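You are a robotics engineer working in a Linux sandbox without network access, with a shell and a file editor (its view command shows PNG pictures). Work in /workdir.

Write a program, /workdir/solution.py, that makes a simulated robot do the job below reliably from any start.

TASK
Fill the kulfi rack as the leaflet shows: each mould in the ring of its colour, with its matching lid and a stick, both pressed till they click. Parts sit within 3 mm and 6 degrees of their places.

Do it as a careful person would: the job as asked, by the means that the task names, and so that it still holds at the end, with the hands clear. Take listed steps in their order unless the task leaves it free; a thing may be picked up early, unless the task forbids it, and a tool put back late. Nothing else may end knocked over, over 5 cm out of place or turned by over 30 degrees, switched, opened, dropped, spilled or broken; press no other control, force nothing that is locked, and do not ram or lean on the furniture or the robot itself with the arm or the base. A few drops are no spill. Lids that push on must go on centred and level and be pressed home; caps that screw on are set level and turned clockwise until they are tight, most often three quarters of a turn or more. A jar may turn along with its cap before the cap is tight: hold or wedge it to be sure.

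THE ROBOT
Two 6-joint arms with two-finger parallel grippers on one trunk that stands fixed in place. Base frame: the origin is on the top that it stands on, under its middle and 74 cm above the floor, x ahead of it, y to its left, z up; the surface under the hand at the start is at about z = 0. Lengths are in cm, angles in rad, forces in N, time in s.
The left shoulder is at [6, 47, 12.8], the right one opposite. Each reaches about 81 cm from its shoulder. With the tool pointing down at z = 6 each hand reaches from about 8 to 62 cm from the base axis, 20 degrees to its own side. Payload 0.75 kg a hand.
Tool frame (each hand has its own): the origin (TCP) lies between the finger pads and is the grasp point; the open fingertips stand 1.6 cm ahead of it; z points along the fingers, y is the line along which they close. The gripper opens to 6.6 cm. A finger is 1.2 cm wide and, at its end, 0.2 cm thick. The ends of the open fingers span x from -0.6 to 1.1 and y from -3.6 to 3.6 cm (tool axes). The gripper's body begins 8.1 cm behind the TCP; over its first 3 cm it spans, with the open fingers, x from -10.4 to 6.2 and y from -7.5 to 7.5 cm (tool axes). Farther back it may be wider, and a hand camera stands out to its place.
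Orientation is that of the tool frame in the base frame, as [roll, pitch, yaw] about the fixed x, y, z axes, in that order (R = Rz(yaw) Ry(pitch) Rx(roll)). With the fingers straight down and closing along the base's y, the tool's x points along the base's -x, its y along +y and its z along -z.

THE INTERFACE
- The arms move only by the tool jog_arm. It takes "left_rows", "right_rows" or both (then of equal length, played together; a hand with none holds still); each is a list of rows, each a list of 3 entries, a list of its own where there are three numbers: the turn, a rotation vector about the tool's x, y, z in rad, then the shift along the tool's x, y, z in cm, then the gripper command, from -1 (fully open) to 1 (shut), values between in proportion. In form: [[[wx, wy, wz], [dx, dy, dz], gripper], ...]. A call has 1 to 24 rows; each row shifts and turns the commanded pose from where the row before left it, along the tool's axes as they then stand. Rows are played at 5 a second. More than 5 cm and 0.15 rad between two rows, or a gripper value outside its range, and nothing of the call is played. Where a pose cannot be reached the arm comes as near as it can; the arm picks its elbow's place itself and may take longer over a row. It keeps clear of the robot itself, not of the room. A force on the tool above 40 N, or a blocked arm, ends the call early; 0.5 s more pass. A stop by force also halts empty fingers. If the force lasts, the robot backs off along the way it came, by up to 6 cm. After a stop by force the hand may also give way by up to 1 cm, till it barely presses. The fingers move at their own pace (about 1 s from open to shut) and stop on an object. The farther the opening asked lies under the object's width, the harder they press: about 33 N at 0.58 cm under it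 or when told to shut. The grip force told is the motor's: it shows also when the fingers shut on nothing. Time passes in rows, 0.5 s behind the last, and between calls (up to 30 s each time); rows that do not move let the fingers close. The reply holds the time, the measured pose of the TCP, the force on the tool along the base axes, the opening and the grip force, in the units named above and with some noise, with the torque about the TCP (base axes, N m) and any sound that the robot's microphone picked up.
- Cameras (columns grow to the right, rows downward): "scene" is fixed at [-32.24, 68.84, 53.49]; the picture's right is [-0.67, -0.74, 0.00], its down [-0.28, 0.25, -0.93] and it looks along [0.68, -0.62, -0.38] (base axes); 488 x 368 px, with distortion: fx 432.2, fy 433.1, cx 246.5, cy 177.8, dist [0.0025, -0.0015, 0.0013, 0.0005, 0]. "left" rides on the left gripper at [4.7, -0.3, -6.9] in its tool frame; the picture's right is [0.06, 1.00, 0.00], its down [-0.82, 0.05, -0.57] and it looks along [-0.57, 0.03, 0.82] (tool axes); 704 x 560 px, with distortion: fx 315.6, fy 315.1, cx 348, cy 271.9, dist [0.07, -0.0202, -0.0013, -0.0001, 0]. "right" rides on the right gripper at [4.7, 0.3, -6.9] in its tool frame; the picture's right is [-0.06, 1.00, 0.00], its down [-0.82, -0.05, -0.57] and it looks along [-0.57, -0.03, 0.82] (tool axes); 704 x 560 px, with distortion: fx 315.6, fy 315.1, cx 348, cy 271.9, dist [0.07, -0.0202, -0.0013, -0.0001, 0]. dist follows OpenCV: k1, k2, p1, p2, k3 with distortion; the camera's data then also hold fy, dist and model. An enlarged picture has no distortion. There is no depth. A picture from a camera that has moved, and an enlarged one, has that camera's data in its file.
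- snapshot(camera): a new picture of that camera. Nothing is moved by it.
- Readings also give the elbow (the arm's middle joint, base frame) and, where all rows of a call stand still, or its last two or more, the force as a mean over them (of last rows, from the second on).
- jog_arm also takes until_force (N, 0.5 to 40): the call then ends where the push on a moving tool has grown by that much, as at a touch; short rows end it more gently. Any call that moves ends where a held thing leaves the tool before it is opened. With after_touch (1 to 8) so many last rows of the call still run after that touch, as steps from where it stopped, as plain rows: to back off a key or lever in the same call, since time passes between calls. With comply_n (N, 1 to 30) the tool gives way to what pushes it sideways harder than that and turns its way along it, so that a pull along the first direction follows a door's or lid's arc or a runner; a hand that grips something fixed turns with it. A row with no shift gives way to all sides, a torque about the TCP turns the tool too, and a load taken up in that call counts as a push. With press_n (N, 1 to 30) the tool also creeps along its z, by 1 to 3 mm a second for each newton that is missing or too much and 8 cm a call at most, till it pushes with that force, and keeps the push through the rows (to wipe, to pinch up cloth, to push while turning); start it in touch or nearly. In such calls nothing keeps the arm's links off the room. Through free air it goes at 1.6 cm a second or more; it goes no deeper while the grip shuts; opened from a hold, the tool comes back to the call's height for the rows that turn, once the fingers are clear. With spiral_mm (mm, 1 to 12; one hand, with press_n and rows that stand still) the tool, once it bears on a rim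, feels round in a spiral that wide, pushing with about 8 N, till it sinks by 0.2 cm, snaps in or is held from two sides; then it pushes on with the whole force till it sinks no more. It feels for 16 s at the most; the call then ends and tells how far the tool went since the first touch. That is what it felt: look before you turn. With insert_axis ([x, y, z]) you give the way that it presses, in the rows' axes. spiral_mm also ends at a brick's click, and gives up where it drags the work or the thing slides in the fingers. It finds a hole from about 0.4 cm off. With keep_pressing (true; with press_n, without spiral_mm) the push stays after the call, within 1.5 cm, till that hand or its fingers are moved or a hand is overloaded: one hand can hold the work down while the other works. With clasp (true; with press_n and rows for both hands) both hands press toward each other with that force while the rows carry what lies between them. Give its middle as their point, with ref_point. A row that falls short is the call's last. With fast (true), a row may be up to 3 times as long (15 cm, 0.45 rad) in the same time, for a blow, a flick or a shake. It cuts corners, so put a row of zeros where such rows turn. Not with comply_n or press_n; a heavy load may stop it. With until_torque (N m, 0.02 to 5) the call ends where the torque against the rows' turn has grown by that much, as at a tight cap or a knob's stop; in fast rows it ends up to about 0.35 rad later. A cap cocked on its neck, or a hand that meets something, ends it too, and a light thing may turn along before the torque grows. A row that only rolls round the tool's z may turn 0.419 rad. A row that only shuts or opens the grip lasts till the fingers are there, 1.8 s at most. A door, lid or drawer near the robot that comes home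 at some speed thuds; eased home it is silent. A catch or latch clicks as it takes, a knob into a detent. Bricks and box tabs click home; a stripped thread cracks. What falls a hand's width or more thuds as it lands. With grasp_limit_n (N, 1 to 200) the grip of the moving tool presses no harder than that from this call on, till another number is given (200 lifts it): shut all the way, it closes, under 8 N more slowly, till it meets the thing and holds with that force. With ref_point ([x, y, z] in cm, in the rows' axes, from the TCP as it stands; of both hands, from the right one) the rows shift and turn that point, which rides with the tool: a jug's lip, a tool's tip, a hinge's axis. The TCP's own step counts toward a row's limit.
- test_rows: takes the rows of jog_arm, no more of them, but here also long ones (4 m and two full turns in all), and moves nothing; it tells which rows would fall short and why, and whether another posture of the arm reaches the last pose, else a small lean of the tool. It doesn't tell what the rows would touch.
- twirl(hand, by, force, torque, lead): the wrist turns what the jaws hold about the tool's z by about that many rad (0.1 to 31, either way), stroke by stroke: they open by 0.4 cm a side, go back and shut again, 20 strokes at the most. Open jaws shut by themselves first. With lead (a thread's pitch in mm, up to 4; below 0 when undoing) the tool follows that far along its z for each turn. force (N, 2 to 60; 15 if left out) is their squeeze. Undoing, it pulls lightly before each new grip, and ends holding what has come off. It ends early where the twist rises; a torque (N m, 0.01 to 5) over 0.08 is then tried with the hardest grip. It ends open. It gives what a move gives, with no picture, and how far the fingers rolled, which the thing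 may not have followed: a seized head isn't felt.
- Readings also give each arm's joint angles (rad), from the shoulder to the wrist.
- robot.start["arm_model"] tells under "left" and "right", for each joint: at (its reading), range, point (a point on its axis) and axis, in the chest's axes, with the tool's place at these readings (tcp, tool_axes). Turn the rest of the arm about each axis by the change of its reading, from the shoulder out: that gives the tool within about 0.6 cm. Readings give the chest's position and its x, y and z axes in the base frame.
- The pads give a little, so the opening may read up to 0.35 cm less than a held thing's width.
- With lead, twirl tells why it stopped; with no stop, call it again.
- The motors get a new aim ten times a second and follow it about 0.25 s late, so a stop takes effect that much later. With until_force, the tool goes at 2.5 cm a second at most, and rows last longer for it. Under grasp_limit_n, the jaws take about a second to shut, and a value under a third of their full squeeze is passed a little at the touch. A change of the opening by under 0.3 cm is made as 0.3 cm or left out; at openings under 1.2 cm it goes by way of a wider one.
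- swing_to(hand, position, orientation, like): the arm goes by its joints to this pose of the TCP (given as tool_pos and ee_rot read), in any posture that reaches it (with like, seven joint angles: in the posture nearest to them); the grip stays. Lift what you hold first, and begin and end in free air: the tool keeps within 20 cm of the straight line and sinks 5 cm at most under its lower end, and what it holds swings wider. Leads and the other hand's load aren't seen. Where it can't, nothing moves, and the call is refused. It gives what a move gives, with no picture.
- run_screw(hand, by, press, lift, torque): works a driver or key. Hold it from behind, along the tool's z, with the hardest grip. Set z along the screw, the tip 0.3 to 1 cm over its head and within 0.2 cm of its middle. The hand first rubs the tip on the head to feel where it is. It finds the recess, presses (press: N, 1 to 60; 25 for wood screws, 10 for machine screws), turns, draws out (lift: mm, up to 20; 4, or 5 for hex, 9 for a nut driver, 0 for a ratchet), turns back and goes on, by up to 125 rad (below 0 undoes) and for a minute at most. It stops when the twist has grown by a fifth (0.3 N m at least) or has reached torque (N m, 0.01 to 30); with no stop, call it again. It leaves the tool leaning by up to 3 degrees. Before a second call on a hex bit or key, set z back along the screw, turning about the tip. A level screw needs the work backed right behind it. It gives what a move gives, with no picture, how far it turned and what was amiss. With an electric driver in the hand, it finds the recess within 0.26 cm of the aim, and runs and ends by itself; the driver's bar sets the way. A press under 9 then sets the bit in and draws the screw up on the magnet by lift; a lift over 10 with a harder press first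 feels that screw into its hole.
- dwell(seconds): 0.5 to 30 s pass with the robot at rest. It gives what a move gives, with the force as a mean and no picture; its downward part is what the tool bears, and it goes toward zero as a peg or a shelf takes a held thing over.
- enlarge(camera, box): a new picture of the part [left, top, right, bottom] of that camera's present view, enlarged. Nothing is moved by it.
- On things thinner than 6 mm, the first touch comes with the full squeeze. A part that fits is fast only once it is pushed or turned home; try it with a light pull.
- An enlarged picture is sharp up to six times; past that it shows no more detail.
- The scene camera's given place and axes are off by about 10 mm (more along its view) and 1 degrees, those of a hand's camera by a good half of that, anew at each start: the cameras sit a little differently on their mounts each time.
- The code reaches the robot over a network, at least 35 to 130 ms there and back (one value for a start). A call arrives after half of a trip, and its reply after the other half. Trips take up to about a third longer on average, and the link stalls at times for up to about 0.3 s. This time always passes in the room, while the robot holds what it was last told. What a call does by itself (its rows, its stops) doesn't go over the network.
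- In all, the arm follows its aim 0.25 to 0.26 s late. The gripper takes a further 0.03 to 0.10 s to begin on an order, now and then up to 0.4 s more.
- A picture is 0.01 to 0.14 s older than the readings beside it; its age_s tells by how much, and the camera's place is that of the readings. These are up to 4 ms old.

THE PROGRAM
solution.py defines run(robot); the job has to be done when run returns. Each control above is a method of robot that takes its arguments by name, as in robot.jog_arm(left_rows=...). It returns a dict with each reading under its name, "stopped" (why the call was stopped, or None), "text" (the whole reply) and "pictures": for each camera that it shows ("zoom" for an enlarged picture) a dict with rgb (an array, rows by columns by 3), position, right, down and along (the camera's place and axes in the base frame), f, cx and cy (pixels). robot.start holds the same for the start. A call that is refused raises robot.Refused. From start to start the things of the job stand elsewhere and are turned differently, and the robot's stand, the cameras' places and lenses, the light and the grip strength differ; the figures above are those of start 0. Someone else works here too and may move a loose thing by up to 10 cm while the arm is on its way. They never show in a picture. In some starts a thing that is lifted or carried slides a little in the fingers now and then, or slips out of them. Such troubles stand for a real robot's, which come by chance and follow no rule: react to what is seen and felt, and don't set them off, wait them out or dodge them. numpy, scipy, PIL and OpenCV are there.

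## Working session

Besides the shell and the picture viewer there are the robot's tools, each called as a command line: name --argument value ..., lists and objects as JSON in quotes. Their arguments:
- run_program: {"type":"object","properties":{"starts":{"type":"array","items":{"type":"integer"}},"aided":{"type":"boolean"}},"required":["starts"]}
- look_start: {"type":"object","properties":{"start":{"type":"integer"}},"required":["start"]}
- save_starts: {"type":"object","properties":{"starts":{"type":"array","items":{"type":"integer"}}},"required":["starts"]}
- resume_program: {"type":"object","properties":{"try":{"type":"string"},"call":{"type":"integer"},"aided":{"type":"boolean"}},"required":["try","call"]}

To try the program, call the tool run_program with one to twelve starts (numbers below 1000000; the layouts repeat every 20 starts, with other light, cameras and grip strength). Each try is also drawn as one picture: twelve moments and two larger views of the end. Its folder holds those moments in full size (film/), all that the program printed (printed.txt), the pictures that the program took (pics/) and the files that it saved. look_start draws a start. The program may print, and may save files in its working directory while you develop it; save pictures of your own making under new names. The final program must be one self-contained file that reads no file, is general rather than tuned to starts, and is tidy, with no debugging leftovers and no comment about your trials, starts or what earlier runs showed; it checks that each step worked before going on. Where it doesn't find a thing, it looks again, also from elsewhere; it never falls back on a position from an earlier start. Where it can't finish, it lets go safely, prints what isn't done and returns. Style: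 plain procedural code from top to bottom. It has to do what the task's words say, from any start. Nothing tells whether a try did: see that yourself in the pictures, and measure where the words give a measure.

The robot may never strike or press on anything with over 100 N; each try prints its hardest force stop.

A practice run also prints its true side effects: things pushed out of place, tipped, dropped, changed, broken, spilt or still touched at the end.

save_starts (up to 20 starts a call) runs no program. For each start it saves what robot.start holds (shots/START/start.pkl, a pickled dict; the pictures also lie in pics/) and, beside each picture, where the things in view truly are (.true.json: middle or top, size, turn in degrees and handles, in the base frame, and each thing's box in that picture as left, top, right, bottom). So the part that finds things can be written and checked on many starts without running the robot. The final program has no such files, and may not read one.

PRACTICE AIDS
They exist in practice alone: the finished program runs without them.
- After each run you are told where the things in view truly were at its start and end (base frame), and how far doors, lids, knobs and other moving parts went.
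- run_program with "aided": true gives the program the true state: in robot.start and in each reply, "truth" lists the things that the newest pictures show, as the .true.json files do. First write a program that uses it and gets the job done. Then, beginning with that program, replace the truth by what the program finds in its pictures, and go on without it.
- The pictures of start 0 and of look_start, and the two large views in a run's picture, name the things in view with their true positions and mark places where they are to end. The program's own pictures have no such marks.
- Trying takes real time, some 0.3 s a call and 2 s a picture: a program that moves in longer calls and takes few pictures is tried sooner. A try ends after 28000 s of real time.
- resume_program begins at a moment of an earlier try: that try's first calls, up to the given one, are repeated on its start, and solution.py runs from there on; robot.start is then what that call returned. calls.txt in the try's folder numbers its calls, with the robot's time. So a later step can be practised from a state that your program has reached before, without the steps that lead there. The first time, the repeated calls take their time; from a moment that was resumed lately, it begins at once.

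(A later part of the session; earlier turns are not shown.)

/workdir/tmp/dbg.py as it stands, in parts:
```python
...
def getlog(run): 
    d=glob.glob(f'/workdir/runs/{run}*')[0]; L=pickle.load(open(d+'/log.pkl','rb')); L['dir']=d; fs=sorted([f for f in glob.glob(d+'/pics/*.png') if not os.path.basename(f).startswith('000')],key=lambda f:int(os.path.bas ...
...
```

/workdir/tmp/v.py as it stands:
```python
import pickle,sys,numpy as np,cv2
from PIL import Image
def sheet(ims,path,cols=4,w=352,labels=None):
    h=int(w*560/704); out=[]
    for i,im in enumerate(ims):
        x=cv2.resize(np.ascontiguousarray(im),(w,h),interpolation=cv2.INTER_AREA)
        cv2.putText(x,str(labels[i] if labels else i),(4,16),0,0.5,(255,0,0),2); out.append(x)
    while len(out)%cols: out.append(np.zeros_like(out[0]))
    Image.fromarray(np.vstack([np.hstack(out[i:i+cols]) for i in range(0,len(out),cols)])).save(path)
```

run_program --starts '[407,408,409,410,411,412,413,414]' --aided true

```text
start 407: the program ran to its end; ended at 267 s after 258 calls; force stops 0; side effects: none; picture: runs/041_start407/film.png
truly, at the start (base frame, cm): kulfi rack middle [26.2, 11.7, 2.8], turned -82.0 degrees; pink kulfi mould middle [24.5, 31.0, 5.3], turned -90.0 degrees; yellow kulfi mould middle [37.5, 41.5, 5.3], turned -90.0 degrees; green kulfi mould middle [41.5, 31.0, 5.3], turned -90.0 degrees; orange kulfi mould middle [33.0, 31.0, 5.3], turned -90.0 degrees; blue kulfi mould middle [28.5, 41.5, 5.3], turned -90.0 degrees; pink mould lid middle [38.5, -15.2, 1.2], turned -95.0 degrees; kulfi stick middle [23.8, -20.9, 4.9], turned -95.0 degrees; yellow mould lid middle [25.7, -7.7, 1.2], turned -95.0 degrees; kulfi stick middle [28.6, -21.3, 4.9], turned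 -95.0 degrees; green mould lid middle [29.5, -14.4, 1.2], turned -95.0 degrees; kulfi stick middle [33.4, -21.7, 4.9], turned -95.0 degrees; orange mould lid middle [43.3, -9.2, 1.2], turned -95.0 degrees; kulfi stick middle [38.2, -22.1, 4.9], turned -95.0 degrees; blue mould lid middle [34.5, -8.4, 1.2], turned -95.0 degrees; kulfi stick middle [43.0, -22.5, 4.9], turned -95.0 degrees
truly, at the end (base frame, cm): kulfi rack middle [26.2, 11.7, 2.8], turned -82.0 degrees; pink kulfi mould middle [28.4, 19.6, 5.8], turned 23.0 degrees; yellow kulfi mould middle [29.4, 12.1, 5.8], turned -135.0 degrees; green kulfi mould middle [30.6, 4.7, 5.8], turned -129.0 degrees; orange kulfi mould middle [22.5, 14.9, 5.8], turned -122.0 degrees; blue kulfi mould middle [23.6, 7.4, 5.8], turned -142.0 degrees; pink mould lid middle [38.5, -15.2, 1.2], turned -95.0 degrees; kulfi stick middle [23.8, -20.9, 4.9], turned -95.0 degrees; yellow mould lid middle [25.7, -7.7, 1.2], turned -95.0 degrees; kulfi stick middle [28.6, -21.3, 4.9], turned -95.0 degrees; green mould lid middle [29.5, -14.4, 1.2], turned -95.0 degrees; kulfi stick middle [33.4, -21.7, 4.9], turned -95.0 degrees; orange mould lid middle [43.3, -9.2, 1.2], turned -95.0 degrees; kulfi stick middle [38.2, -22.1, 4.9], turned -95.0 degrees; blue mould lid middle [34.5, -8.4, 1.2], turned -95.0 degrees; kulfi stick middle [43.0, -22.5, 4.9], turned -95.0 degrees
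33 FAULT drop green
37 RESULT put in mould green False
121 FAULT drop pink
125 RESULT put in mould pink False
128 RESULT plan pink [12.  26.7  3.1] 0.5 [ 0.19  0.06 -0.98] False
151 RESULT stand pink lean -5 slid 0.5 [41.94 31.78 10.1 ] False
The rack is filled, and all lids and sticks have clicked.
cpu 18 calls 258

start 408: the program ran to its end; ended at 359 s after 317 calls; force stops 0; side effects: none; picture: runs/041_start408/film.png
truly, at the start (base frame, cm): kulfi rack middle [41.7, 6.8, 2.8], turned -109.0 degrees; pink kulfi mould middle [24.3, 31.0, 5.3], turned -92.0 degrees; yellow kulfi mould middle [37.6, 41.0, 5.3], turned -92.0 degrees; green kulfi mould middle [41.2, 30.4, 5.3], turned -92.0 degrees; orange kulfi mould middle [32.7, 30.7, 5.3], turned -92.0 degrees; blue kulfi mould middle [28.6, 41.3, 5.3], turned -92.0 degrees; pink mould lid middle [38.2, -18.8, 1.2], turned -91.0 degrees; yellow mould lid middle [25.0, -12.3, 1.2], turned -91.0 degrees; kulfi stick middle [28.8, -25.6, 4.9], turned -91.0 degrees; green mould lid middle [29.2, -18.8, 1.2], turned -91.0 degrees; kulfi stick middle [33.6, -25.7, 4.9], turned -91.0 degrees; orange mould lid middle [42.6, -12.5, 1.2], turned -91.0 degrees; kulfi stick middle [38.4, -25.7, 4.9], turned -91.0 degrees; blue mould lid middle [33.8, -12.4, 1.2], turned -91.0 degrees; kulfi stick middle [43.2, -25.8, 4.9], turned -91.0 degrees; steel lid tray middle [33.7, -19.2, 2.5], turned -91.0 degrees
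truly, at the end (base frame, cm): kulfi rack middle [41.7, 6.8, 2.8], turned -109.0 degrees; pink kulfi mould middle [47.3, 13.0, 5.8], turned -92.0 degrees; yellow kulfi mould middle [44.9, 5.7, 5.8], turned -128.0 degrees; green kulfi mould middle [42.5, -1.5, 5.8], turned -88.0 degrees; orange kulfi mould middle [39.9, 11.4, 5.8], turned -108.0 degrees; blue kulfi mould middle [37.5, 4.2, 5.8], turned 110.0 degrees; pink mould lid middle [38.2, -18.8, 1.2], turned -91.0 degrees; kulfi stick middle [24.0, -25.6, 4.9], turned -91.0 degrees; yellow mould lid middle [25.0, -12.3, 1.2], turned -91.0 degrees; kulfi stick middle [28.8, -25.6, 4.9], turned -91.0 degrees; green mould lid middle [29.2, -18.8, 1.2], turned -91.0 degrees; kulfi stick middle [33.6, -25.7, 4.9], turned -91.0 degrees; kulfi stick middle [38.4, -25.7, 4.9], turned -91.0 degrees; blue mould lid middle [33.8, -12.4, 1.2], turned -91.0 degrees; kulfi stick middle [43.2, -25.8, 4.9], turned -91.0 degrees; teal t-shirt middle [36.1, -45.2, 3.2], its own corners (two of the hem, then the upper outer ends) [[36.5, -53.1, 0.1], [35.7, -45.9, 0.1], [45.9, -40.3, 0.1], [28.4, -50.7, 0.1]], the middle of its top edge [38.3, -36.8, 0.5], 20% lying open
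30 FAULT drop green
34 RESULT put in mould green False
40 RESULT plan green [33.7 17.2  2.2] 0.5 [ 0.52  0.24 -0.82] False
61 RESULT stand green lean -31 slid 0.43 [41.32 30.27 10.1 ] False
122 FAULT drop yellow
126 RESULT put in mould yellow False
211 FAULT drop blue
215 RESULT put in mould blue False
218 RESULT plan blue [25.2 55.7  2. ] 0.5 [ 0.05 -0.19 -0.98] False
240 RESULT stand blue lean -12 slid 0.84 [36.79 42.26 10.1 ] False
The rack is filled, and all lids and sticks have clicked.
cpu 26 calls 317

start 409: the program ran to its end; ended at 260 s after 251 calls; force stops 0; side effects: none; picture: runs/041_start409/film.png
truly, at the start (base frame, cm): kulfi rack middle [28.3, 8.8, 2.8], turned 127.0 degrees; pink kulfi mould middle [24.3, 29.7, 5.3], turned -87.0 degrees; yellow kulfi mould middle [36.8, 40.8, 5.3], turned -87.0 degrees; green kulfi mould middle [41.2, 30.5, 5.3], turned -87.0 degrees; orange kulfi mould middle [32.8, 30.1, 5.3], turned -87.0 degrees; blue kulfi mould middle [27.8, 40.4, 5.3], turned -87.0 degrees; pink mould lid middle [38.9, -17.8, 1.2], turned -85.0 degrees; kulfi stick middle [25.5, -26.0, 4.9], turned -85.0 degrees; yellow mould lid middle [25.1, -12.7, 1.2], turned -85.0 degrees; kulfi stick middle [30.3, -25.5, 4.9], turned -85.0 degrees; green mould lid middle [29.9, -18.6, 1.2], turned -85.0 degrees; kulfi stick middle [35.1, -25.1, 4.9], turned -85.0 degrees; orange mould lid middle [42.6, -11.1, 1.2], turned -85.0 degrees; kulfi stick middle [39.8, -24.7, 4.9], turned -85.0 degrees; blue mould lid middle [33.8, -11.9, 1.2], turned -85.0 degrees; kulfi stick middle [44.6, -24.2, 4.9], turned -85.0 degrees
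truly, at the end (base frame, cm): kulfi rack middle [28.3, 8.8, 2.8], turned 127.0 degrees; pink kulfi mould middle [30.2, 0.8, 5.8], turned -101.0 degrees; yellow kulfi mould middle [25.6, 6.8, 5.8], turned -141.0 degrees; green kulfi mould middle [21.2, 13.0, 5.8], turned -131.0 degrees; orange kulfi mould middle [33.2, 7.7, 5.8], turned -112.0 degrees; blue kulfi mould middle [28.6, 13.8, 5.8], turned -134.0 degrees; pink mould lid middle [38.9, -17.8, 1.2], turned -85.0 degrees; kulfi stick middle [25.5, -26.0, 4.9], turned -85.0 degrees; yellow mould lid middle [25.1, -12.7, 1.2], turned -85.0 degrees; kulfi stick middle [30.3, -25.5, 4.9], turned -85.0 degrees; green mould lid middle [29.9, -18.6, 1.2], turned -85.0 degrees; kulfi stick middle [35.1, -25.1, 4.9], turned -85.0 degrees; orange mould lid middle [42.6, -11.1, 1.2], turned -85.0 degrees; kulfi stick middle [39.8, -24.7, 4.9], turned -85.0 degrees; blue mould lid middle [33.8, -11.9, 1.2], turned -85.0 degrees; kulfi stick middle [44.6, -24.2, 4.9], turned -85.0 degrees
32 FAULT drop pink
36 RESULT put in mould pink False
124 FAULT drop green
128 RESULT put in mould green False
212 FAULT drop blue
216 RESULT put in mould blue False
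The rack is filled, and all lids and sticks have clicked.
cpu 17 calls 251

start 410: the program ran to its end; ended at 249 s after 251 calls; force stops 0; side effects: none; picture: runs/041_start410/film.png
truly, at the start (base frame, cm): kulfi rack middle [29.0, 10.8, 2.8], turned 39.0 degrees; pink kulfi mould middle [24.5, 31.0, 5.3], turned -90.0 degrees; yellow kulfi mould middle [37.5, 41.5, 5.3], turned -90.0 degrees; green kulfi mould middle [41.5, 31.0, 5.3], turned -90.0 degrees; orange kulfi mould middle [33.0, 31.0, 5.3], turned -90.0 degrees; blue kulfi mould middle [28.5, 41.5, 5.3], turned -90.0 degrees; pink mould lid middle [37.6, -15.6, 1.2], turned -85.0 degrees; kulfi stick middle [24.1, -23.7, 4.9], turned -85.0 degrees; yellow mould lid middle [23.7, -10.4, 1.2], turned -85.0 degrees; kulfi stick middle [28.9, -23.3, 4.9], turned -85.0 degrees; green mould lid middle [28.6, -16.4, 1.2], turned -85.0 degrees; kulfi stick middle [33.7, -22.8, 4.9], turned -85.0 degrees; orange mould lid middle [41.3, -8.8, 1.2], turned -85.0 degrees; kulfi stick middle [38.5, -22.4, 4.9], turned -85.0 degrees; blue mould lid middle [32.5, -9.6, 1.2], turned -85.0 degrees; kulfi stick middle [43.3, -22.0, 4.9], turned -85.0 degrees
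truly, at the end (base frame, cm): kulfi rack middle [29.0, 10.8, 2.8], turned 39.0 degrees; pink kulfi mould middle [21.1, 8.6, 5.8], turned -119.0 degrees; yellow kulfi mould middle [26.9, 13.4, 5.8], turned -138.0 degrees; green kulfi mould middle [32.9, 18.1, 5.8], turned -115.0 degrees; orange kulfi mould middle [28.1, 5.8, 5.8], turned -122.0 degrees; blue kulfi mould middle [34.0, 10.6, 5.8], turned -36.0 degrees; pink mould lid middle [37.6, -15.6, 1.2], turned -85.0 degrees; kulfi stick middle [24.1, -23.7, 4.9], turned -85.0 degrees; yellow mould lid middle [23.7, -10.4, 1.2], turned -85.0 degrees; kulfi stick middle [28.9, -23.3, 4.9], turned -85.0 degrees; green mould lid middle [28.6, -16.4, 1.2], turned -85.0 degrees; kulfi stick middle [33.7, -22.8, 4.9], turned -85.0 degrees; orange mould lid middle [41.3, -8.8, 1.2], turned -85.0 degrees; kulfi stick middle [38.5, -22.4, 4.9], turned -85.0 degrees; blue mould lid middle [32.5, -9.6, 1.2], turned -85.0 degrees; kulfi stick middle [43.3, -22.0, 4.9], turned -85.0 degrees
91 FAULT drop green
95 RESULT put in mould green False
179 FAULT drop blue
183 RESULT put in mould blue False
186 RESULT plan blue [27.7 30.5  2.7] 0.5 [ 0.02  0.2  -0.98] False
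206 RESULT stand blue lean 13 slid 0.22 [37.55 42.06 10.1 ] False
The rack is filled, and all lids and sticks have clicked.
cpu 17 calls 251

start 411: the program ran to its end; ended at 292 s after 288 calls; force stops 0; side effects: none; picture: runs/041_start411/film.png
truly, at the start (base frame, cm): kulfi rack middle [29.4, 9.5, 2.8], turned 140.0 degrees; pink kulfi mould middle [24.5, 31.0, 5.3], turned -90.0 degrees; yellow kulfi mould middle [37.5, 41.5, 5.3], turned -90.0 degrees; green kulfi mould middle [41.5, 31.0, 5.3], turned -90.0 degrees; orange kulfi mould middle [33.0, 31.0, 5.3], turned -90.0 degrees; blue kulfi mould middle [28.5, 41.5, 5.3], turned -90.0 degrees; pink mould lid middle [39.3, -16.4, 1.2], turned -86.0 degrees; kulfi stick middle [25.6, -24.2, 4.9], turned -86.0 degrees; yellow mould lid middle [25.6, -10.9, 1.2], turned -86.0 degrees; kulfi stick middle [30.4, -23.9, 4.9], turned -86.0 degrees; green mould lid middle [30.3, -17.0, 1.2], turned -86.0 degrees; kulfi stick middle [35.2, -23.6, 4.9], turned -86.0 degrees; orange mould lid middle [43.1, -9.8, 1.2], turned -86.0 degrees; kulfi stick middle [40.0, -23.3, 4.9], turned -86.0 degrees; blue mould lid middle [34.4, -10.3, 1.2], turned -86.0 degrees; kulfi stick middle [44.8, -23.0, 4.9], turned -86.0 degrees
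truly, at the end (base frame, cm): kulfi rack middle [29.4, 9.5, 2.8], turned 140.0 degrees; pink kulfi mould middle [33.1, 2.1, 5.8], turned -108.0 degrees; yellow kulfi mould middle [27.2, 7.0, 5.8], turned -138.0 degrees; green kulfi mould middle [21.4, 11.8, 5.8], turned -134.0 degrees; orange kulfi mould middle [34.3, 9.7, 5.8], turned 122.0 degrees; blue kulfi mould middle [28.5, 14.5, 5.8], turned -137.0 degrees; pink mould lid middle [39.3, -16.4, 1.2], turned -86.0 degrees; kulfi stick middle [25.6, -24.2, 4.9], turned -86.0 degrees; yellow mould lid middle [25.6, -10.9, 1.2], turned -86.0 degrees; kulfi stick middle [30.4, -23.9, 4.9], turned -86.0 degrees; green mould lid middle [30.3, -17.0, 1.2], turned -86.0 degrees; kulfi stick middle [35.2, -23.6, 4.9], turned -86.0 degrees; orange mould lid middle [43.1, -9.8, 1.2], turned -86.0 degrees; kulfi stick middle [40.0, -23.3, 4.9], turned -86.0 degrees; blue mould lid middle [34.4, -10.3, 1.2], turned -86.0 degrees; kulfi stick middle [44.8, -23.0, 4.9], turned -86.0 degrees
70 FAULT drop yellow
74 RESULT put in mould yellow False
162 FAULT drop orange
166 RESULT put in mould orange False
169 RESULT plan orange [40.4 41.1  2.9] 0.5 [-0.12 -0.16 -0.98] False
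191 RESULT stand orange lean -20 slid 0.23 [41.65 30.64 10.1 ] False
250 FAULT drop blue
254 RESULT put in mould blue False
The rack is filled, and all lids and sticks have clicked.
cpu 20 calls 288

start 412: the program ran to its end; ended at 349 s after 315 calls; force stops 0; side effects: none; picture: runs/041_start412/film.png
truly, at the start (base frame, cm): kulfi rack middle [37.4, 10.8, 2.8], turned -42.0 degrees; pink kulfi mould middle [24.5, 31.0, 5.3], turned -90.0 degrees; yellow kulfi mould middle [37.5, 41.5, 5.3], turned -90.0 degrees; green kulfi mould middle [41.5, 31.0, 5.3], turned -90.0 degrees; orange kulfi mould middle [33.0, 31.0, 5.3], turned -90.0 degrees; blue kulfi mould middle [28.5, 41.5, 5.3], turned -90.0 degrees; pink mould lid middle [38.4, -16.2, 1.2], turned -90.0 degrees; kulfi stick middle [24.3, -23.1, 4.9], turned -90.0 degrees; yellow mould lid middle [25.1, -9.8, 1.2], turned -90.0 degrees; kulfi stick middle [29.1, -23.1, 4.9], turned -90.0 degrees; green mould lid middle [29.4, -16.2, 1.2], turned -90.0 degrees; kulfi stick middle [33.9, -23.1, 4.9], turned -90.0 degrees; orange mould lid middle [42.7, -9.9, 1.2], turned -90.0 degrees; kulfi stick middle [38.7, -23.1, 4.9], turned -90.0 degrees; blue mould lid middle [33.9, -9.8, 1.2], turned -90.0 degrees; kulfi stick middle [43.5, -23.2, 4.9], turned -90.0 degrees
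truly, at the end (base frame, cm): kulfi rack middle [37.4, 10.8, 2.8], turned -42.0 degrees; pink kulfi mould middle [33.9, 18.2, 5.8], turned -92.0 degrees; yellow kulfi mould middle [39.7, 13.1, 5.8], turned -123.0 degrees; green kulfi mould middle [45.2, 8.1, 5.8], turned -116.0 degrees; orange kulfi mould middle [32.4, 10.8, 5.8], turned -115.0 degrees; blue kulfi mould middle [38.0, 5.9, 5.8], turned -128.0 degrees; pink mould lid middle [38.4, -16.2, 1.2], turned -90.0 degrees; kulfi stick middle [24.3, -23.1, 4.9], turned -90.0 degrees; yellow mould lid middle [25.1, -9.8, 1.2], turned -90.0 degrees; kulfi stick middle [29.1, -23.1, 4.9], turned -90.0 degrees; green mould lid middle [29.4, -16.2, 1.2], turned -90.0 degrees; kulfi stick middle [33.9, -23.1, 4.9], turned -90.0 degrees; orange mould lid middle [42.7, -9.9, 1.2], turned -90.0 degrees; kulfi stick middle [38.7, -23.1, 4.9], turned -90.0 degrees; blue mould lid middle [33.9, -9.8, 1.2], turned -90.0 degrees; kulfi stick middle [43.5, -23.2, 4.9], turned -90.0 degrees
31 FAULT drop green
35 RESULT put in mould green False
STOP 85 stopped in row 4 (left hand): the held thing left the tool; the commanded pose is now the measured one ['step_to:255', 'lift:1184', 'lift:1680', 'take:1228']
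87 RESULT put in mould yellow False
107 FAULT drop yellow
111 RESULT put in mould yellow False
223 FAULT drop blue
227 RESULT put in mould blue False
STOP 242 stopped in row 4 (left hand): the held thing left the tool; the commanded pose is now the measured one ['step_to:255', 'lift:1184', 'lift:1680', 'take:1228']
244 RESULT put in mould blue False
The rack is filled, and all lids and sticks have clicked.
cpu 42 calls 315

start 413: the program ran to its end; ended at 1078 s after 1031 calls; force stops 0; side effects: none; picture: runs/041_start413/film.png
truly, at the start (base frame, cm): kulfi rack middle [28.5, 9.1, 2.8], turned -30.0 degrees; pink kulfi mould middle [23.5, 32.1, 5.3], turned -99.0 degrees; yellow kulfi mould middle [38.0, 40.4, 5.3], turned -99.0 degrees; green kulfi mould middle [40.3, 29.4, 5.3], turned -99.0 degrees; orange kulfi mould middle [31.9, 30.7, 5.3], turned -99.0 degrees; blue kulfi mould middle [29.1, 41.8, 5.3], turned -99.0 degrees; pink mould lid middle [38.3, -15.5, 1.2], turned -87.0 degrees; kulfi stick middle [24.6, -23.2, 4.9], turned -87.0 degrees; yellow mould lid middle [24.6, -9.9, 1.2], turned -87.0 degrees; kulfi stick middle [29.4, -22.9, 4.9], turned -87.0 degrees; green mould lid middle [29.3, -16.0, 1.2], turned -87.0 degrees; kulfi stick middle [34.2, -22.7, 4.9], turned -87.0 degrees; orange mould lid middle [42.2, -8.9, 1.2], turned -87.0 degrees; kulfi stick middle [39.0, -22.4, 4.9], turned -87.0 degrees; blue mould lid middle [33.4, -9.4, 1.2], turned -87.0 degrees; kulfi stick middle [43.8, -22.1, 4.9], turned -87.0 degrees
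truly, at the end (base frame, cm): kulfi rack middle [28.5, 9.1, 2.8], turned -30.0 degrees; pink kulfi mould middle [9.1, 34.5, 1.8], turned -92.0 degrees; yellow kulfi mould middle [30.2, 11.9, 5.8], turned -140.0 degrees; green kulfi mould middle [36.8, 8.1, 5.8], turned -125.0 degrees; orange kulfi mould middle [31.9, 30.7, 5.3], turned -99.0 degrees; blue kulfi mould middle [29.1, 41.8, 5.3], turned -99.0 degrees; pink mould lid middle [38.3, -15.5, 1.2], turned -87.0 degrees; kulfi stick middle [24.6, -23.2, 4.9], turned -87.0 degrees; yellow mould lid middle [24.6, -9.9, 1.2], turned -87.0 degrees; kulfi stick middle [29.4, -22.9, 4.9], turned -87.0 degrees; green mould lid middle [29.3, -16.0, 1.2], turned -87.0 degrees; kulfi stick middle [34.2, -22.7, 4.9], turned -87.0 degrees; kulfi stick middle [39.0, -22.4, 4.9], turned -87.0 degrees; blue mould lid middle [33.4, -9.4, 1.2], turned -87.0 degrees; teal t-shirt middle [36.1, -45.2, 3.2], its own corners (two of the hem, then the upper outer ends) [[36.5, -53.1, 0.1], [35.7, -45.9, 0.1], [45.9, -40.3, 0.1], [28.4, -50.7, 0.1]], the middle of its top edge [38.3, -36.8, 0.5], 20% lying open; steel mould tray middle [32.8, 36.1, 0.7], turned -99.0 degrees
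33 FAULT drop green
37 RESULT put in mould green False
120 FAULT drop pink
124 RESULT put in mould pink False
136 RESULT plan pink [ 4.  33.1  2.2] 0.5 [ 0.36  0.15 -0.92] False
162 RESULT plan pink [ 4.  33.1  2.2] 3.0 [ 0.52  0.22 -0.83] False
204 RESULT plan pink [ 4.  33.1  2.2] 0.5 [ 0.36  0.15 -0.92] False
230 RESULT plan pink [ 4.  33.1  2.2] 3.0 [ 0.52  0.22 -0.83] False
272 RESULT plan pink [ 4.  33.1  2.1] 0.5 [ 0.36  0.15 -0.92] False
298 RESULT plan pink [ 4.  33.1  2.1] 3.0 [ 0.52  0.22 -0.83] False
342 RESULT plan pink [ 4.  33.2  2.2] 0.5 [ 0.36  0.15 -0.92] False
368 RESULT plan pink [ 4.  33.2  2.2] 3.0 [ 0.52  0.22 -0.83] False
410 RESULT plan pink [ 4.  33.1  2.2] 0.5 [ 0.36  0.15 -0.92] False
436 RESULT plan pink [ 4.  33.1  2.2] 3.0 [ 0.52  0.22 -0.83] False
480 RESULT plan pink [ 3.9 33.1  2. ] 0.5 [ 0.36  0.15 -0.92] False
506 RESULT plan pink [ 3.9 33.1  2. ] 3.0 [ 0.52  0.22 -0.83] False
550 RESULT plan pink [ 4.  33.1  2.2] 0.5 [ 0.36  0.15 -0.92] False
576 RESULT plan pink [ 4.  33.1  2.2] 3.0 [ 0.52  0.22 -0.83] False
618 RESULT plan pink [ 4.  33.1  2.1] 0.5 [ 0.36  0.15 -0.92] False
644 RESULT plan pink [ 4.  33.1  2.1] 3.0 [ 0.52  0.22 -0.83] False
686 RESULT plan pink [ 3.9 33.1  2.1] 0.5 [ 0.36  0.15 -0.92] False
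712 RESULT plan pink [ 3.9 33.1  2.1] 3.0 [ 0.52  0.22 -0.83] False
754 RESULT plan pink [ 3.9 33.1  2.1] 0.5 [ 0.36  0.15 -0.92] False
780 RESULT plan pink [ 3.9 33.1  2.1] 3.0 [ 0.52  0.22 -0.83] False
824 RESULT plan pink [ 4.  33.2  2.2] 0.5 [ 0.36  0.15 -0.92] False
850 RESULT plan pink [ 4.  33.2  2.2] 3.0 [ 0.52  0.22 -0.83] False
894 RESULT plan pink [ 3.9 33.1  2. ] 0.5 [ 0.36  0.15 -0.92] False
920 RESULT plan pink [ 3.9 33.1  2. ] 3.0 [ 0.52  0.22 -0.83] False
962 RESULT plan pink [ 4.  33.1  2.2] 0.5 [ 0.36  0.15 -0.92] False
988 RESULT plan pink [ 4.  33.1  2.2] 3.0 [ 0.52  0.22 -0.83] False
Stopped: the mould for the pink ring could not be set in.
Not done: pink ring: no mould; orange ring: no mould; blue ring: no mould; pink ring: no lid; yellow ring: no lid; green ring: no lid; orange ring: no lid; blue ring: no lid; pink ring: no stick; yellow ring: no stick; green ring: no stick; orange ring: no stick; blue ring: no stick
cpu 104 calls 1031

start 414: the program ran to its end; ended at 277 s after 256 calls; force stops 0; side effects: none; picture: runs/041_start414/film.png
truly, at the start (base frame, cm): kulfi rack middle [33.8, 8.0, 2.8], turned 58.0 degrees; pink kulfi mould middle [24.5, 31.0, 5.3], turned -90.0 degrees; yellow kulfi mould middle [37.5, 41.5, 5.3], turned -90.0 degrees; green kulfi mould middle [41.5, 31.0, 5.3], turned -90.0 degrees; orange kulfi mould middle [33.0, 31.0, 5.3], turned -90.0 degrees; blue kulfi mould middle [28.5, 41.5, 5.3], turned -90.0 degrees; pink mould lid middle [37.3, -19.0, 1.2], turned -92.0 degrees; kulfi stick middle [23.0, -25.4, 4.9], turned -92.0 degrees; yellow mould lid middle [24.2, -12.2, 1.2], turned -92.0 degrees; kulfi stick middle [27.8, -25.6, 4.9], turned -92.0 degrees; green mould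 lid middle [28.3, -18.7, 1.2], turned -92.0 degrees; kulfi stick middle [32.6, -25.7, 4.9], turned -92.0 degrees; orange mould lid middle [41.7, -12.7, 1.2], turned -92.0 degrees; kulfi stick middle [37.4, -25.9, 4.9], turned -92.0 degrees; blue mould lid middle [32.9, -12.4, 1.2], turned -92.0 degrees; kulfi stick middle [42.1, -26.0, 4.9], turned -92.0 degrees
truly, at the end (base frame, cm): kulfi rack middle [33.8, 8.0, 2.8], turned 58.0 degrees; pink kulfi mould middle [26.8, 3.4, 5.8], turned -112.0 degrees; yellow kulfi mould middle [31.0, 9.9, 5.8], turned 110.0 degrees; green kulfi mould middle [35.1, 16.2, 5.8], turned -115.0 degrees; orange kulfi mould middle [34.5, 3.0, 5.8], turned -116.0 degrees; blue kulfi mould middle [38.6, 9.4, 5.8], turned -125.0 degrees; pink mould lid middle [37.3, -19.0, 1.2], turned -92.0 degrees; kulfi stick middle [23.0, -25.4, 4.9], turned -92.0 degrees; yellow mould lid middle [24.2, -12.2, 1.2], turned -92.0 degrees; kulfi stick middle [27.8, -25.6, 4.9], turned -92.0 degrees; green mould lid middle [28.3, -18.7, 1.2], turned -92.0 degrees; kulfi stick middle [32.6, -25.7, 4.9], turned -92.0 degrees; orange mould lid middle [41.7, -12.7, 1.2], turned -92.0 degrees; kulfi stick middle [37.4, -25.9, 4.9], turned -92.0 degrees; blue mould lid middle [32.9, -12.4, 1.2], turned -92.0 degrees; kulfi stick middle [42.1, -26.0, 4.9], turned -92.0 degrees
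63 FAULT drop yellow
67 RESULT put in mould yellow False
73 RESULT plan yellow [30.7 53.7  2.2] 0.5 [ 0.1  -0.17 -0.98] False
95 RESULT stand yellow lean 3 slid 1.17 [37.33 41.6  10.1 ] False
151 FAULT drop green
155 RESULT put in mould green False
The rack is filled, and all lids and sticks have clicked.
cpu 20 calls 256
```

```bash
cd /workdir && python3 tmp/n.py 041_start413 136 192 | grep -v "^[0-9]* dwell" | cut -c1-150 | head -60; python3 - <<'E'
import sys; sys.path.insert(0,'/workdir/tmp')
from dbg import *
L=getlog('041_start413')
for n,name,k,r,w in L['calls']:
    if 136<n<192:
        for key in r:
            if 'reach' in key: print(n,r[key][:150],r['left_joint angles'])
E
grep -rl test_rows runs/*/calls.txt | head
```

```text
136 snap ['look_from', 'survey'] mould_[28.72 41.77 10.12][ 1. -0.]:0.94 mould_[ 4.02 33.14  2.2 ][-53. -22.]:0.97
137 l 23 [ 1.32 31.92 18.69] [-0. -1.  4.] 5.5   ['travel', 'go_to']
138 snap ['reach_round', 'stand_up'] mould_[ 5.29 34.98  2.35][-52. -24.]:0.90
139 l 9 [ 2.56 33.93 10.88] [-1. -0.  3.] 5.5   ['step_to', 'settle']
140 snap ['reach_round', 'stand_up'] mould_[ 5.15 34.55  2.32][-51. -25.]:0.89
141 l 5 [ 2.59 33.9  10.72] [-1. -1.  4.] 5.5   ['step_to', 'settle']
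142 l 5 [ 2.61 33.9  10.68] [-1. -1.  3.] 5.5   ['step_to', 'settle']
143 l 5 [ 2.61 33.9  10.68] [-1.  0.  4.] 5.5   ['step_to', 'settle']
144 snap ['reach_round', 'stand_up'] mould_[ 5.08 34.51  2.26][-51. -25.]:0.88
145 l 5 [ 2.61 33.9  10.68] [-1.  0.  4.] 5.5   ['step_to', 'settle']
146 l 5 [ 2.61 33.9  10.68] [-1. -0.  3.] 5.5   ['step_to', 'settle']
147 l 5 [ 2.61 33.9  10.68] [-1. -1.  3.] 5.5   ['step_to', 'settle']
148 snap ['reach_round', 'stand_up'] mould_[ 5.09 34.51  2.26][-51. -25.]:0.86
149 l 7 [ 2.61 33.9  10.68] [-1. -1.  3.] 5.5   ['step_to', 'settle']
150 l 7 [ 2.61 33.9  10.68] [-2.  0.  3.] 5.5   ['step_to', 'settle']
151 l 7 [ 2.61 33.9  10.68] [-2. -1.  3.] 5.5   ['step_to', 'settle']
152 snap ['reach_round', 'stand_up'] mould_[ 5.09 34.51  2.24][-51. -25.]:0.88
153 l 8 [ 2.61 33.9  10.68] [-2.  0.  4.] 5.5   ['step_to', 'settle']
154 l 8 [ 2.61 33.9  10.68] [-2. -0.  2.] 5.5   ['step_to', 'settle']
155 l 8 [ 2.61 33.9  10.68] [-1. -0.  3.] 5.5   ['step_to', 'settle'] lying 0.7 0.8776595744680851
156 l 9 [ 2.61 33.9  10.68] [-2.  0.  3.] 5.5   ['step_to', 'settle']
157 l 9 [ 2.61 33.9  10.68] [-2.  1.  3.] 5.5   ['step_to', 'settle']
158 l 9 [ 2.61 33.9  10.68] [-1.  0.  4.] 5.5   ['step_to', 'settle'] lying 0.0 0.8776595744680851
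159 l 9 [ 2.61 33.9  10.68] [-2. -1.  3.] 5.5   ['step_to', 'settle']
160 l 9 [ 2.61 33.9  10.68] [-1.  0.  3.] 5.5   ['step_to', 'settle']
161 l 9 [ 2.61 33.9  10.68] [-1. -1.  3.] 5.5   ['step_to', 'settle']
162 l 6 [-0.03 32.74 18.56] [ 2.  3. -4.] 5.5   ['step_to', 'withdraw'] RESULT plan pink [ 4.  33.1  2.2] 3.0 [ 0.52  0.22 -0.83] False
163 l 1 [ 0.15 32.94 19.44] [ 0.  2. -4.] 5.08   ['travel', 'rise']
164 swing_to
165 l 2 [-1.48 31.29 16.55] [ 3.  4. -2.] 5.08   ['travel', 'go_to']
166 snap ['reach_round', 'stand_up'] mould_[ 5.71 34.97  2.68][-52. -24.]:0.90
167 l 10 [ 3.38 33.93 10.54] [-4. -4.  1.] 5.08   ['step_to', 'settle']
168 snap ['reach_round', 'stand_up'] mould_[ 5.35 34.6   2.31][-51. -25.]:0.91
169 l 7 [ 3.38 33.93 10.54] [-3. -4.  1.] 5.08   ['step_to', 'settle']
170 l 7 [ 3.38 33.93 10.54] [-3. -4. -0.] 5.08   ['step_to', 'settle']
171 l 7 [ 3.38 33.93 10.54] [-4. -4.  1.] 5.08   ['step_to', 'settle']
172 snap ['reach_round', 'stand_up'] mould_[ 5.34 34.59  2.36][-51. -25.]:0.90
173 l 7 [ 3.38 33.93 10.54] [-4. -3.  1.] 5.08   ['step_to', 'settle']
174 l 7 [ 3.38 33.93 10.54] [-3. -4.  0.] 5.08   ['step_to', 'settle']
175 l 7 [ 3.38 33.93 10.54] [-3. -4.  1.] 5.08   ['step_to', 'settle']
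176 snap ['reach_round', 'stand_up'] mould_[ 5.36 34.6   2.31][-51. -25.]:0.91
177 l 8 [ 3.38 33.93 10.54] [-3. -4.  1.] 5.08   ['step_to', 'settle']
178 l 8 [ 3.38 33.93 10.54] [-3. -4.  0.] 5.08   ['step_to', 'settle']
179 l 8 [ 3.38 33.93 10.54] [-4. -3.  0.] 5.08   ['step_to', 'settle']
180 snap ['reach_round', 'stand_up'] mould_[ 5.35 34.6   2.32][-51. -25.]:0.90
181 l 9 [ 3.38 33.93 10.54] [-4. -4.  1.] 5.08   ['step_to', 'settle']
182 l 9 [ 3.38 33.93 10.54] [-3. -4.  1.] 5.08   ['step_to', 'settle']
183 l 9 [ 3.38 33.93 10.54] [-4. -3.  1.] 5.08   ['step_to', 'settle'] lying 0.7 0.9026548672566371
184 l 10 [ 3.38 33.93 10.54] [-3. -4.  0.] 5.08   ['step_to', 'settle']
185 l 10 [ 3.38 33.93 10.54] [-3. -3.  1.] 5.08   ['step_to', 'settle']
186 l 10 [ 3.38 33.93 10.54] [-3. -4.  0.] 5.08   ['step_to', 'settle'] lying 0.0 0.9026548672566371
187 l 10 [ 3.38 33.93 10.54] [-3. -4.  2.] 5.08   ['step_to', 'settle']
188 l 10 [ 3.38 33.93 10.54] [-3. -4.  1.] 5.08   ['step_to', 'settle']
189 l 10 [ 3.38 33.93 10.54] [-4. -3.  2.] 5.08   ['step_to', 'settle']
190 l 7 [-0.47 32.3  18.28] [ 3.  3. -2.] 5.08   ['step_to', 'withdraw']
191 l 1 [-0.06 32.97 19.13] [-0. -0. -4.] 5.08   ['travel', 'rise']
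192 swing_to
141 row 1 (row 1: the arm would meet the robot's body; short by 0.8 cm and 0.0 rad) [2.07, -0.478, 0.0, 2.482, -0.166, 1.428, -0.524]
142 row 1 (row 1: the arm would meet the robot's body; short by 0.9 cm and 0.0 rad) [2.068, -0.478, 0.0, 2.484, -0.168, 1.426, -0.524]
143 row 1 (row 1: the arm would meet the robot's body; short by 0.9 cm and 0.0 rad) [2.068, -0.478, 0.0, 2.484, -0.168, 1.426, -0.524]
145 row 1 (row 1: the arm would meet the robot's body; short by 1.0 cm and 0.0 rad) [2.068, -0.478, 0.0, 2.484, -0.168, 1.426, -0.524]
146 row 1 (row 1: the arm would meet the robot's body; short by 1.0 cm and 0.0 rad) [2.068, -0.478, 0.0, 2.484, -0.168, 1.426, -0.524]
147 row 1 (row 1: the arm would meet the robot's body; short by 0.9 cm and 0.0 rad) [2.068, -0.478, 0.0, 2.484, -0.168, 1.426, -0.524]
149 row 1 (row 1: the arm would meet the robot's body; short by 0.9 cm and 0.0 rad) [2.068, -0.478, 0.0, 2.484, -0.168, 1.426, -0.524]
150 row 1 (row 1: the arm would meet the robot's body; short by 0.9 cm and 0.0 rad) [2.068, -0.478, 0.0, 2.484, -0.168, 1.426, -0.524]
151 row 1 (row 1: the arm would meet the robot's body; short by 1.0 cm and 0.0 rad) [2.068, -0.478, 0.0, 2.484, -0.168, 1.426, -0.524]
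153 row 1 (row 1: the arm would meet the robot's body; short by 0.9 cm and 0.0 rad) [2.068, -0.478, 0.0, 2.484, -0.168, 1.426, -0.524]
154 row 1 (row 1: the arm would meet the robot's body; short by 0.9 cm and 0.0 rad) [2.068, -0.478, 0.0, 2.484, -0.168, 1.426, -0.524]
155 row 1 (row 1: the arm would meet the robot's body; short by 0.9 cm and 0.0 rad) [2.068, -0.478, 0.0, 2.484, -0.168, 1.426, -0.524]
156 row 1 (row 1: the arm would meet the robot's body; short by 0.9 cm and 0.0 rad) [2.068, -0.478, 0.0, 2.484, -0.168, 1.426, -0.524]
157 row 1 (row 1: the arm would meet the robot's body; short by 0.9 cm and 0.0 rad) [2.068, -0.478, 0.0, 2.484, -0.168, 1.426, -0.524]
158 row 1 (row 1: the arm would meet the robot's body; short by 0.9 cm and 0.0 rad) [2.068, -0.478, 0.0, 2.484, -0.168, 1.426, -0.524]
159 row 1 (row 1: the arm would meet the robot's body; short by 1.1 cm and 0.0 rad) [2.068, -0.478, 0.0, 2.484, -0.168, 1.426, -0.524]
160 row 1 (row 1: the arm would meet the robot's body; short by 1.0 cm and 0.0 rad) [2.068, -0.478, 0.0, 2.484, -0.168, 1.426, -0.524]
161 row 1 (row 1: the arm would meet the robot's body; short by 1.0 cm and 0.0 rad) [2.068, -0.478, 0.0, 2.484, -0.168, 1.426, -0.524]
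167 row 10 (row 10: the arm would meet the robot's body; short by 0.5 cm and 0.0 rad) [2.126, -0.339, 0.0, 2.445, -0.236, 1.517, -0.443]
169 row 1 (row 1: the arm would meet the robot's body; short by 0.8 cm and 0.0 rad) [2.126, -0.339, 0.0, 2.445, -0.236, 1.515, -0.443]
170 row 1 (row 1: the arm would meet the robot's body; short by 0.9 cm and 0.0 rad) [2.126, -0.339, 0.0, 2.445, -0.236, 1.515, -0.443]
171 row 1 (row 1: the arm would meet the robot's body; short by 0.9 cm and 0.0 rad) [2.126, -0.339, 0.0, 2.445, -0.236, 1.515, -0.443]
173 row 1 (row 1: the arm would meet the robot's body; short by 0.9 cm and 0.0 rad) [2.126, -0.339, 0.0, 2.445, -0.236, 1.515, -0.443]
174 row 1 (row 1: the arm would meet the robot's body; short by 0.9 cm and 0.0 rad) [2.126, -0.339, 0.0, 2.445, -0.236, 1.515, -0.443]
175 row 1 (row 1: the arm would meet the robot's body; short by 0.9 cm and 0.0 rad) [2.126, -0.339, 0.0, 2.445, -0.236, 1.515, -0.443]
177 row 1 (row 1: the arm would meet the robot's body; short by 0.9 cm and 0.0 rad) [2.126, -0.339, 0.0, 2.445, -0.236, 1.515, -0.443]
178 row 1 (row 1: the arm would meet the robot's body; short by 1.0 cm and 0.0 rad) [2.126, -0.339, 0.0, 2.445, -0.236, 1.515, -0.443]
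179 row 1 (row 1: the arm would meet the robot's body; short by 1.0 cm and 0.0 rad) [2.126, -0.339, 0.0, 2.445, -0.236, 1.515, -0.443]
181 row 1 (row 1: the arm would meet the robot's body; short by 0.9 cm and 0.0 rad) [2.126, -0.339, 0.0, 2.445, -0.236, 1.515, -0.443]
182 row 1 (row 1: the arm would meet the robot's body; short by 0.9 cm and 0.0 rad) [2.126, -0.339, 0.0, 2.445, -0.236, 1.515, -0.443]
183 row 1 (row 1: the arm would meet the robot's body; short by 0.9 cm and 0.0 rad) [2.126, -0.339, 0.0, 2.445, -0.236, 1.515, -0.443]
184 row 1 (row 1: the arm would meet the robot's body; short by 0.9 cm and 0.0 rad) [2.126, -0.339, 0.0, 2.445, -0.236, 1.515, -0.443]
185 row 1 (row 1: the arm would meet the robot's body; short by 0.8 cm and 0.0 rad) [2.126, -0.339, 0.0, 2.445, -0.236, 1.515, -0.443]
186 row 1 (row 1: the arm would meet the robot's body; short by 0.9 cm and 0.0 rad) [2.126, -0.339, 0.0, 2.445, -0.236, 1.515, -0.443]
187 row 1 (row 1: the arm would meet the robot's body; short by 1.0 cm and 0.0 rad) [2.126, -0.339, 0.0, 2.445, -0.236, 1.515, -0.443]
188 row 1 (row 1: the arm would meet the robot's body; short by 1.1 cm and 0.0 rad) [2.126, -0.339, 0.0, 2.445, -0.236, 1.515, -0.443]
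189 row 1 (row 1: the arm would meet the robot's body; short by 1.0 cm and 0.0 rad) [2.126, -0.339, 0.0, 2.445, -0.236, 1.515, -0.443]
runs/004_start1/calls.txt
```

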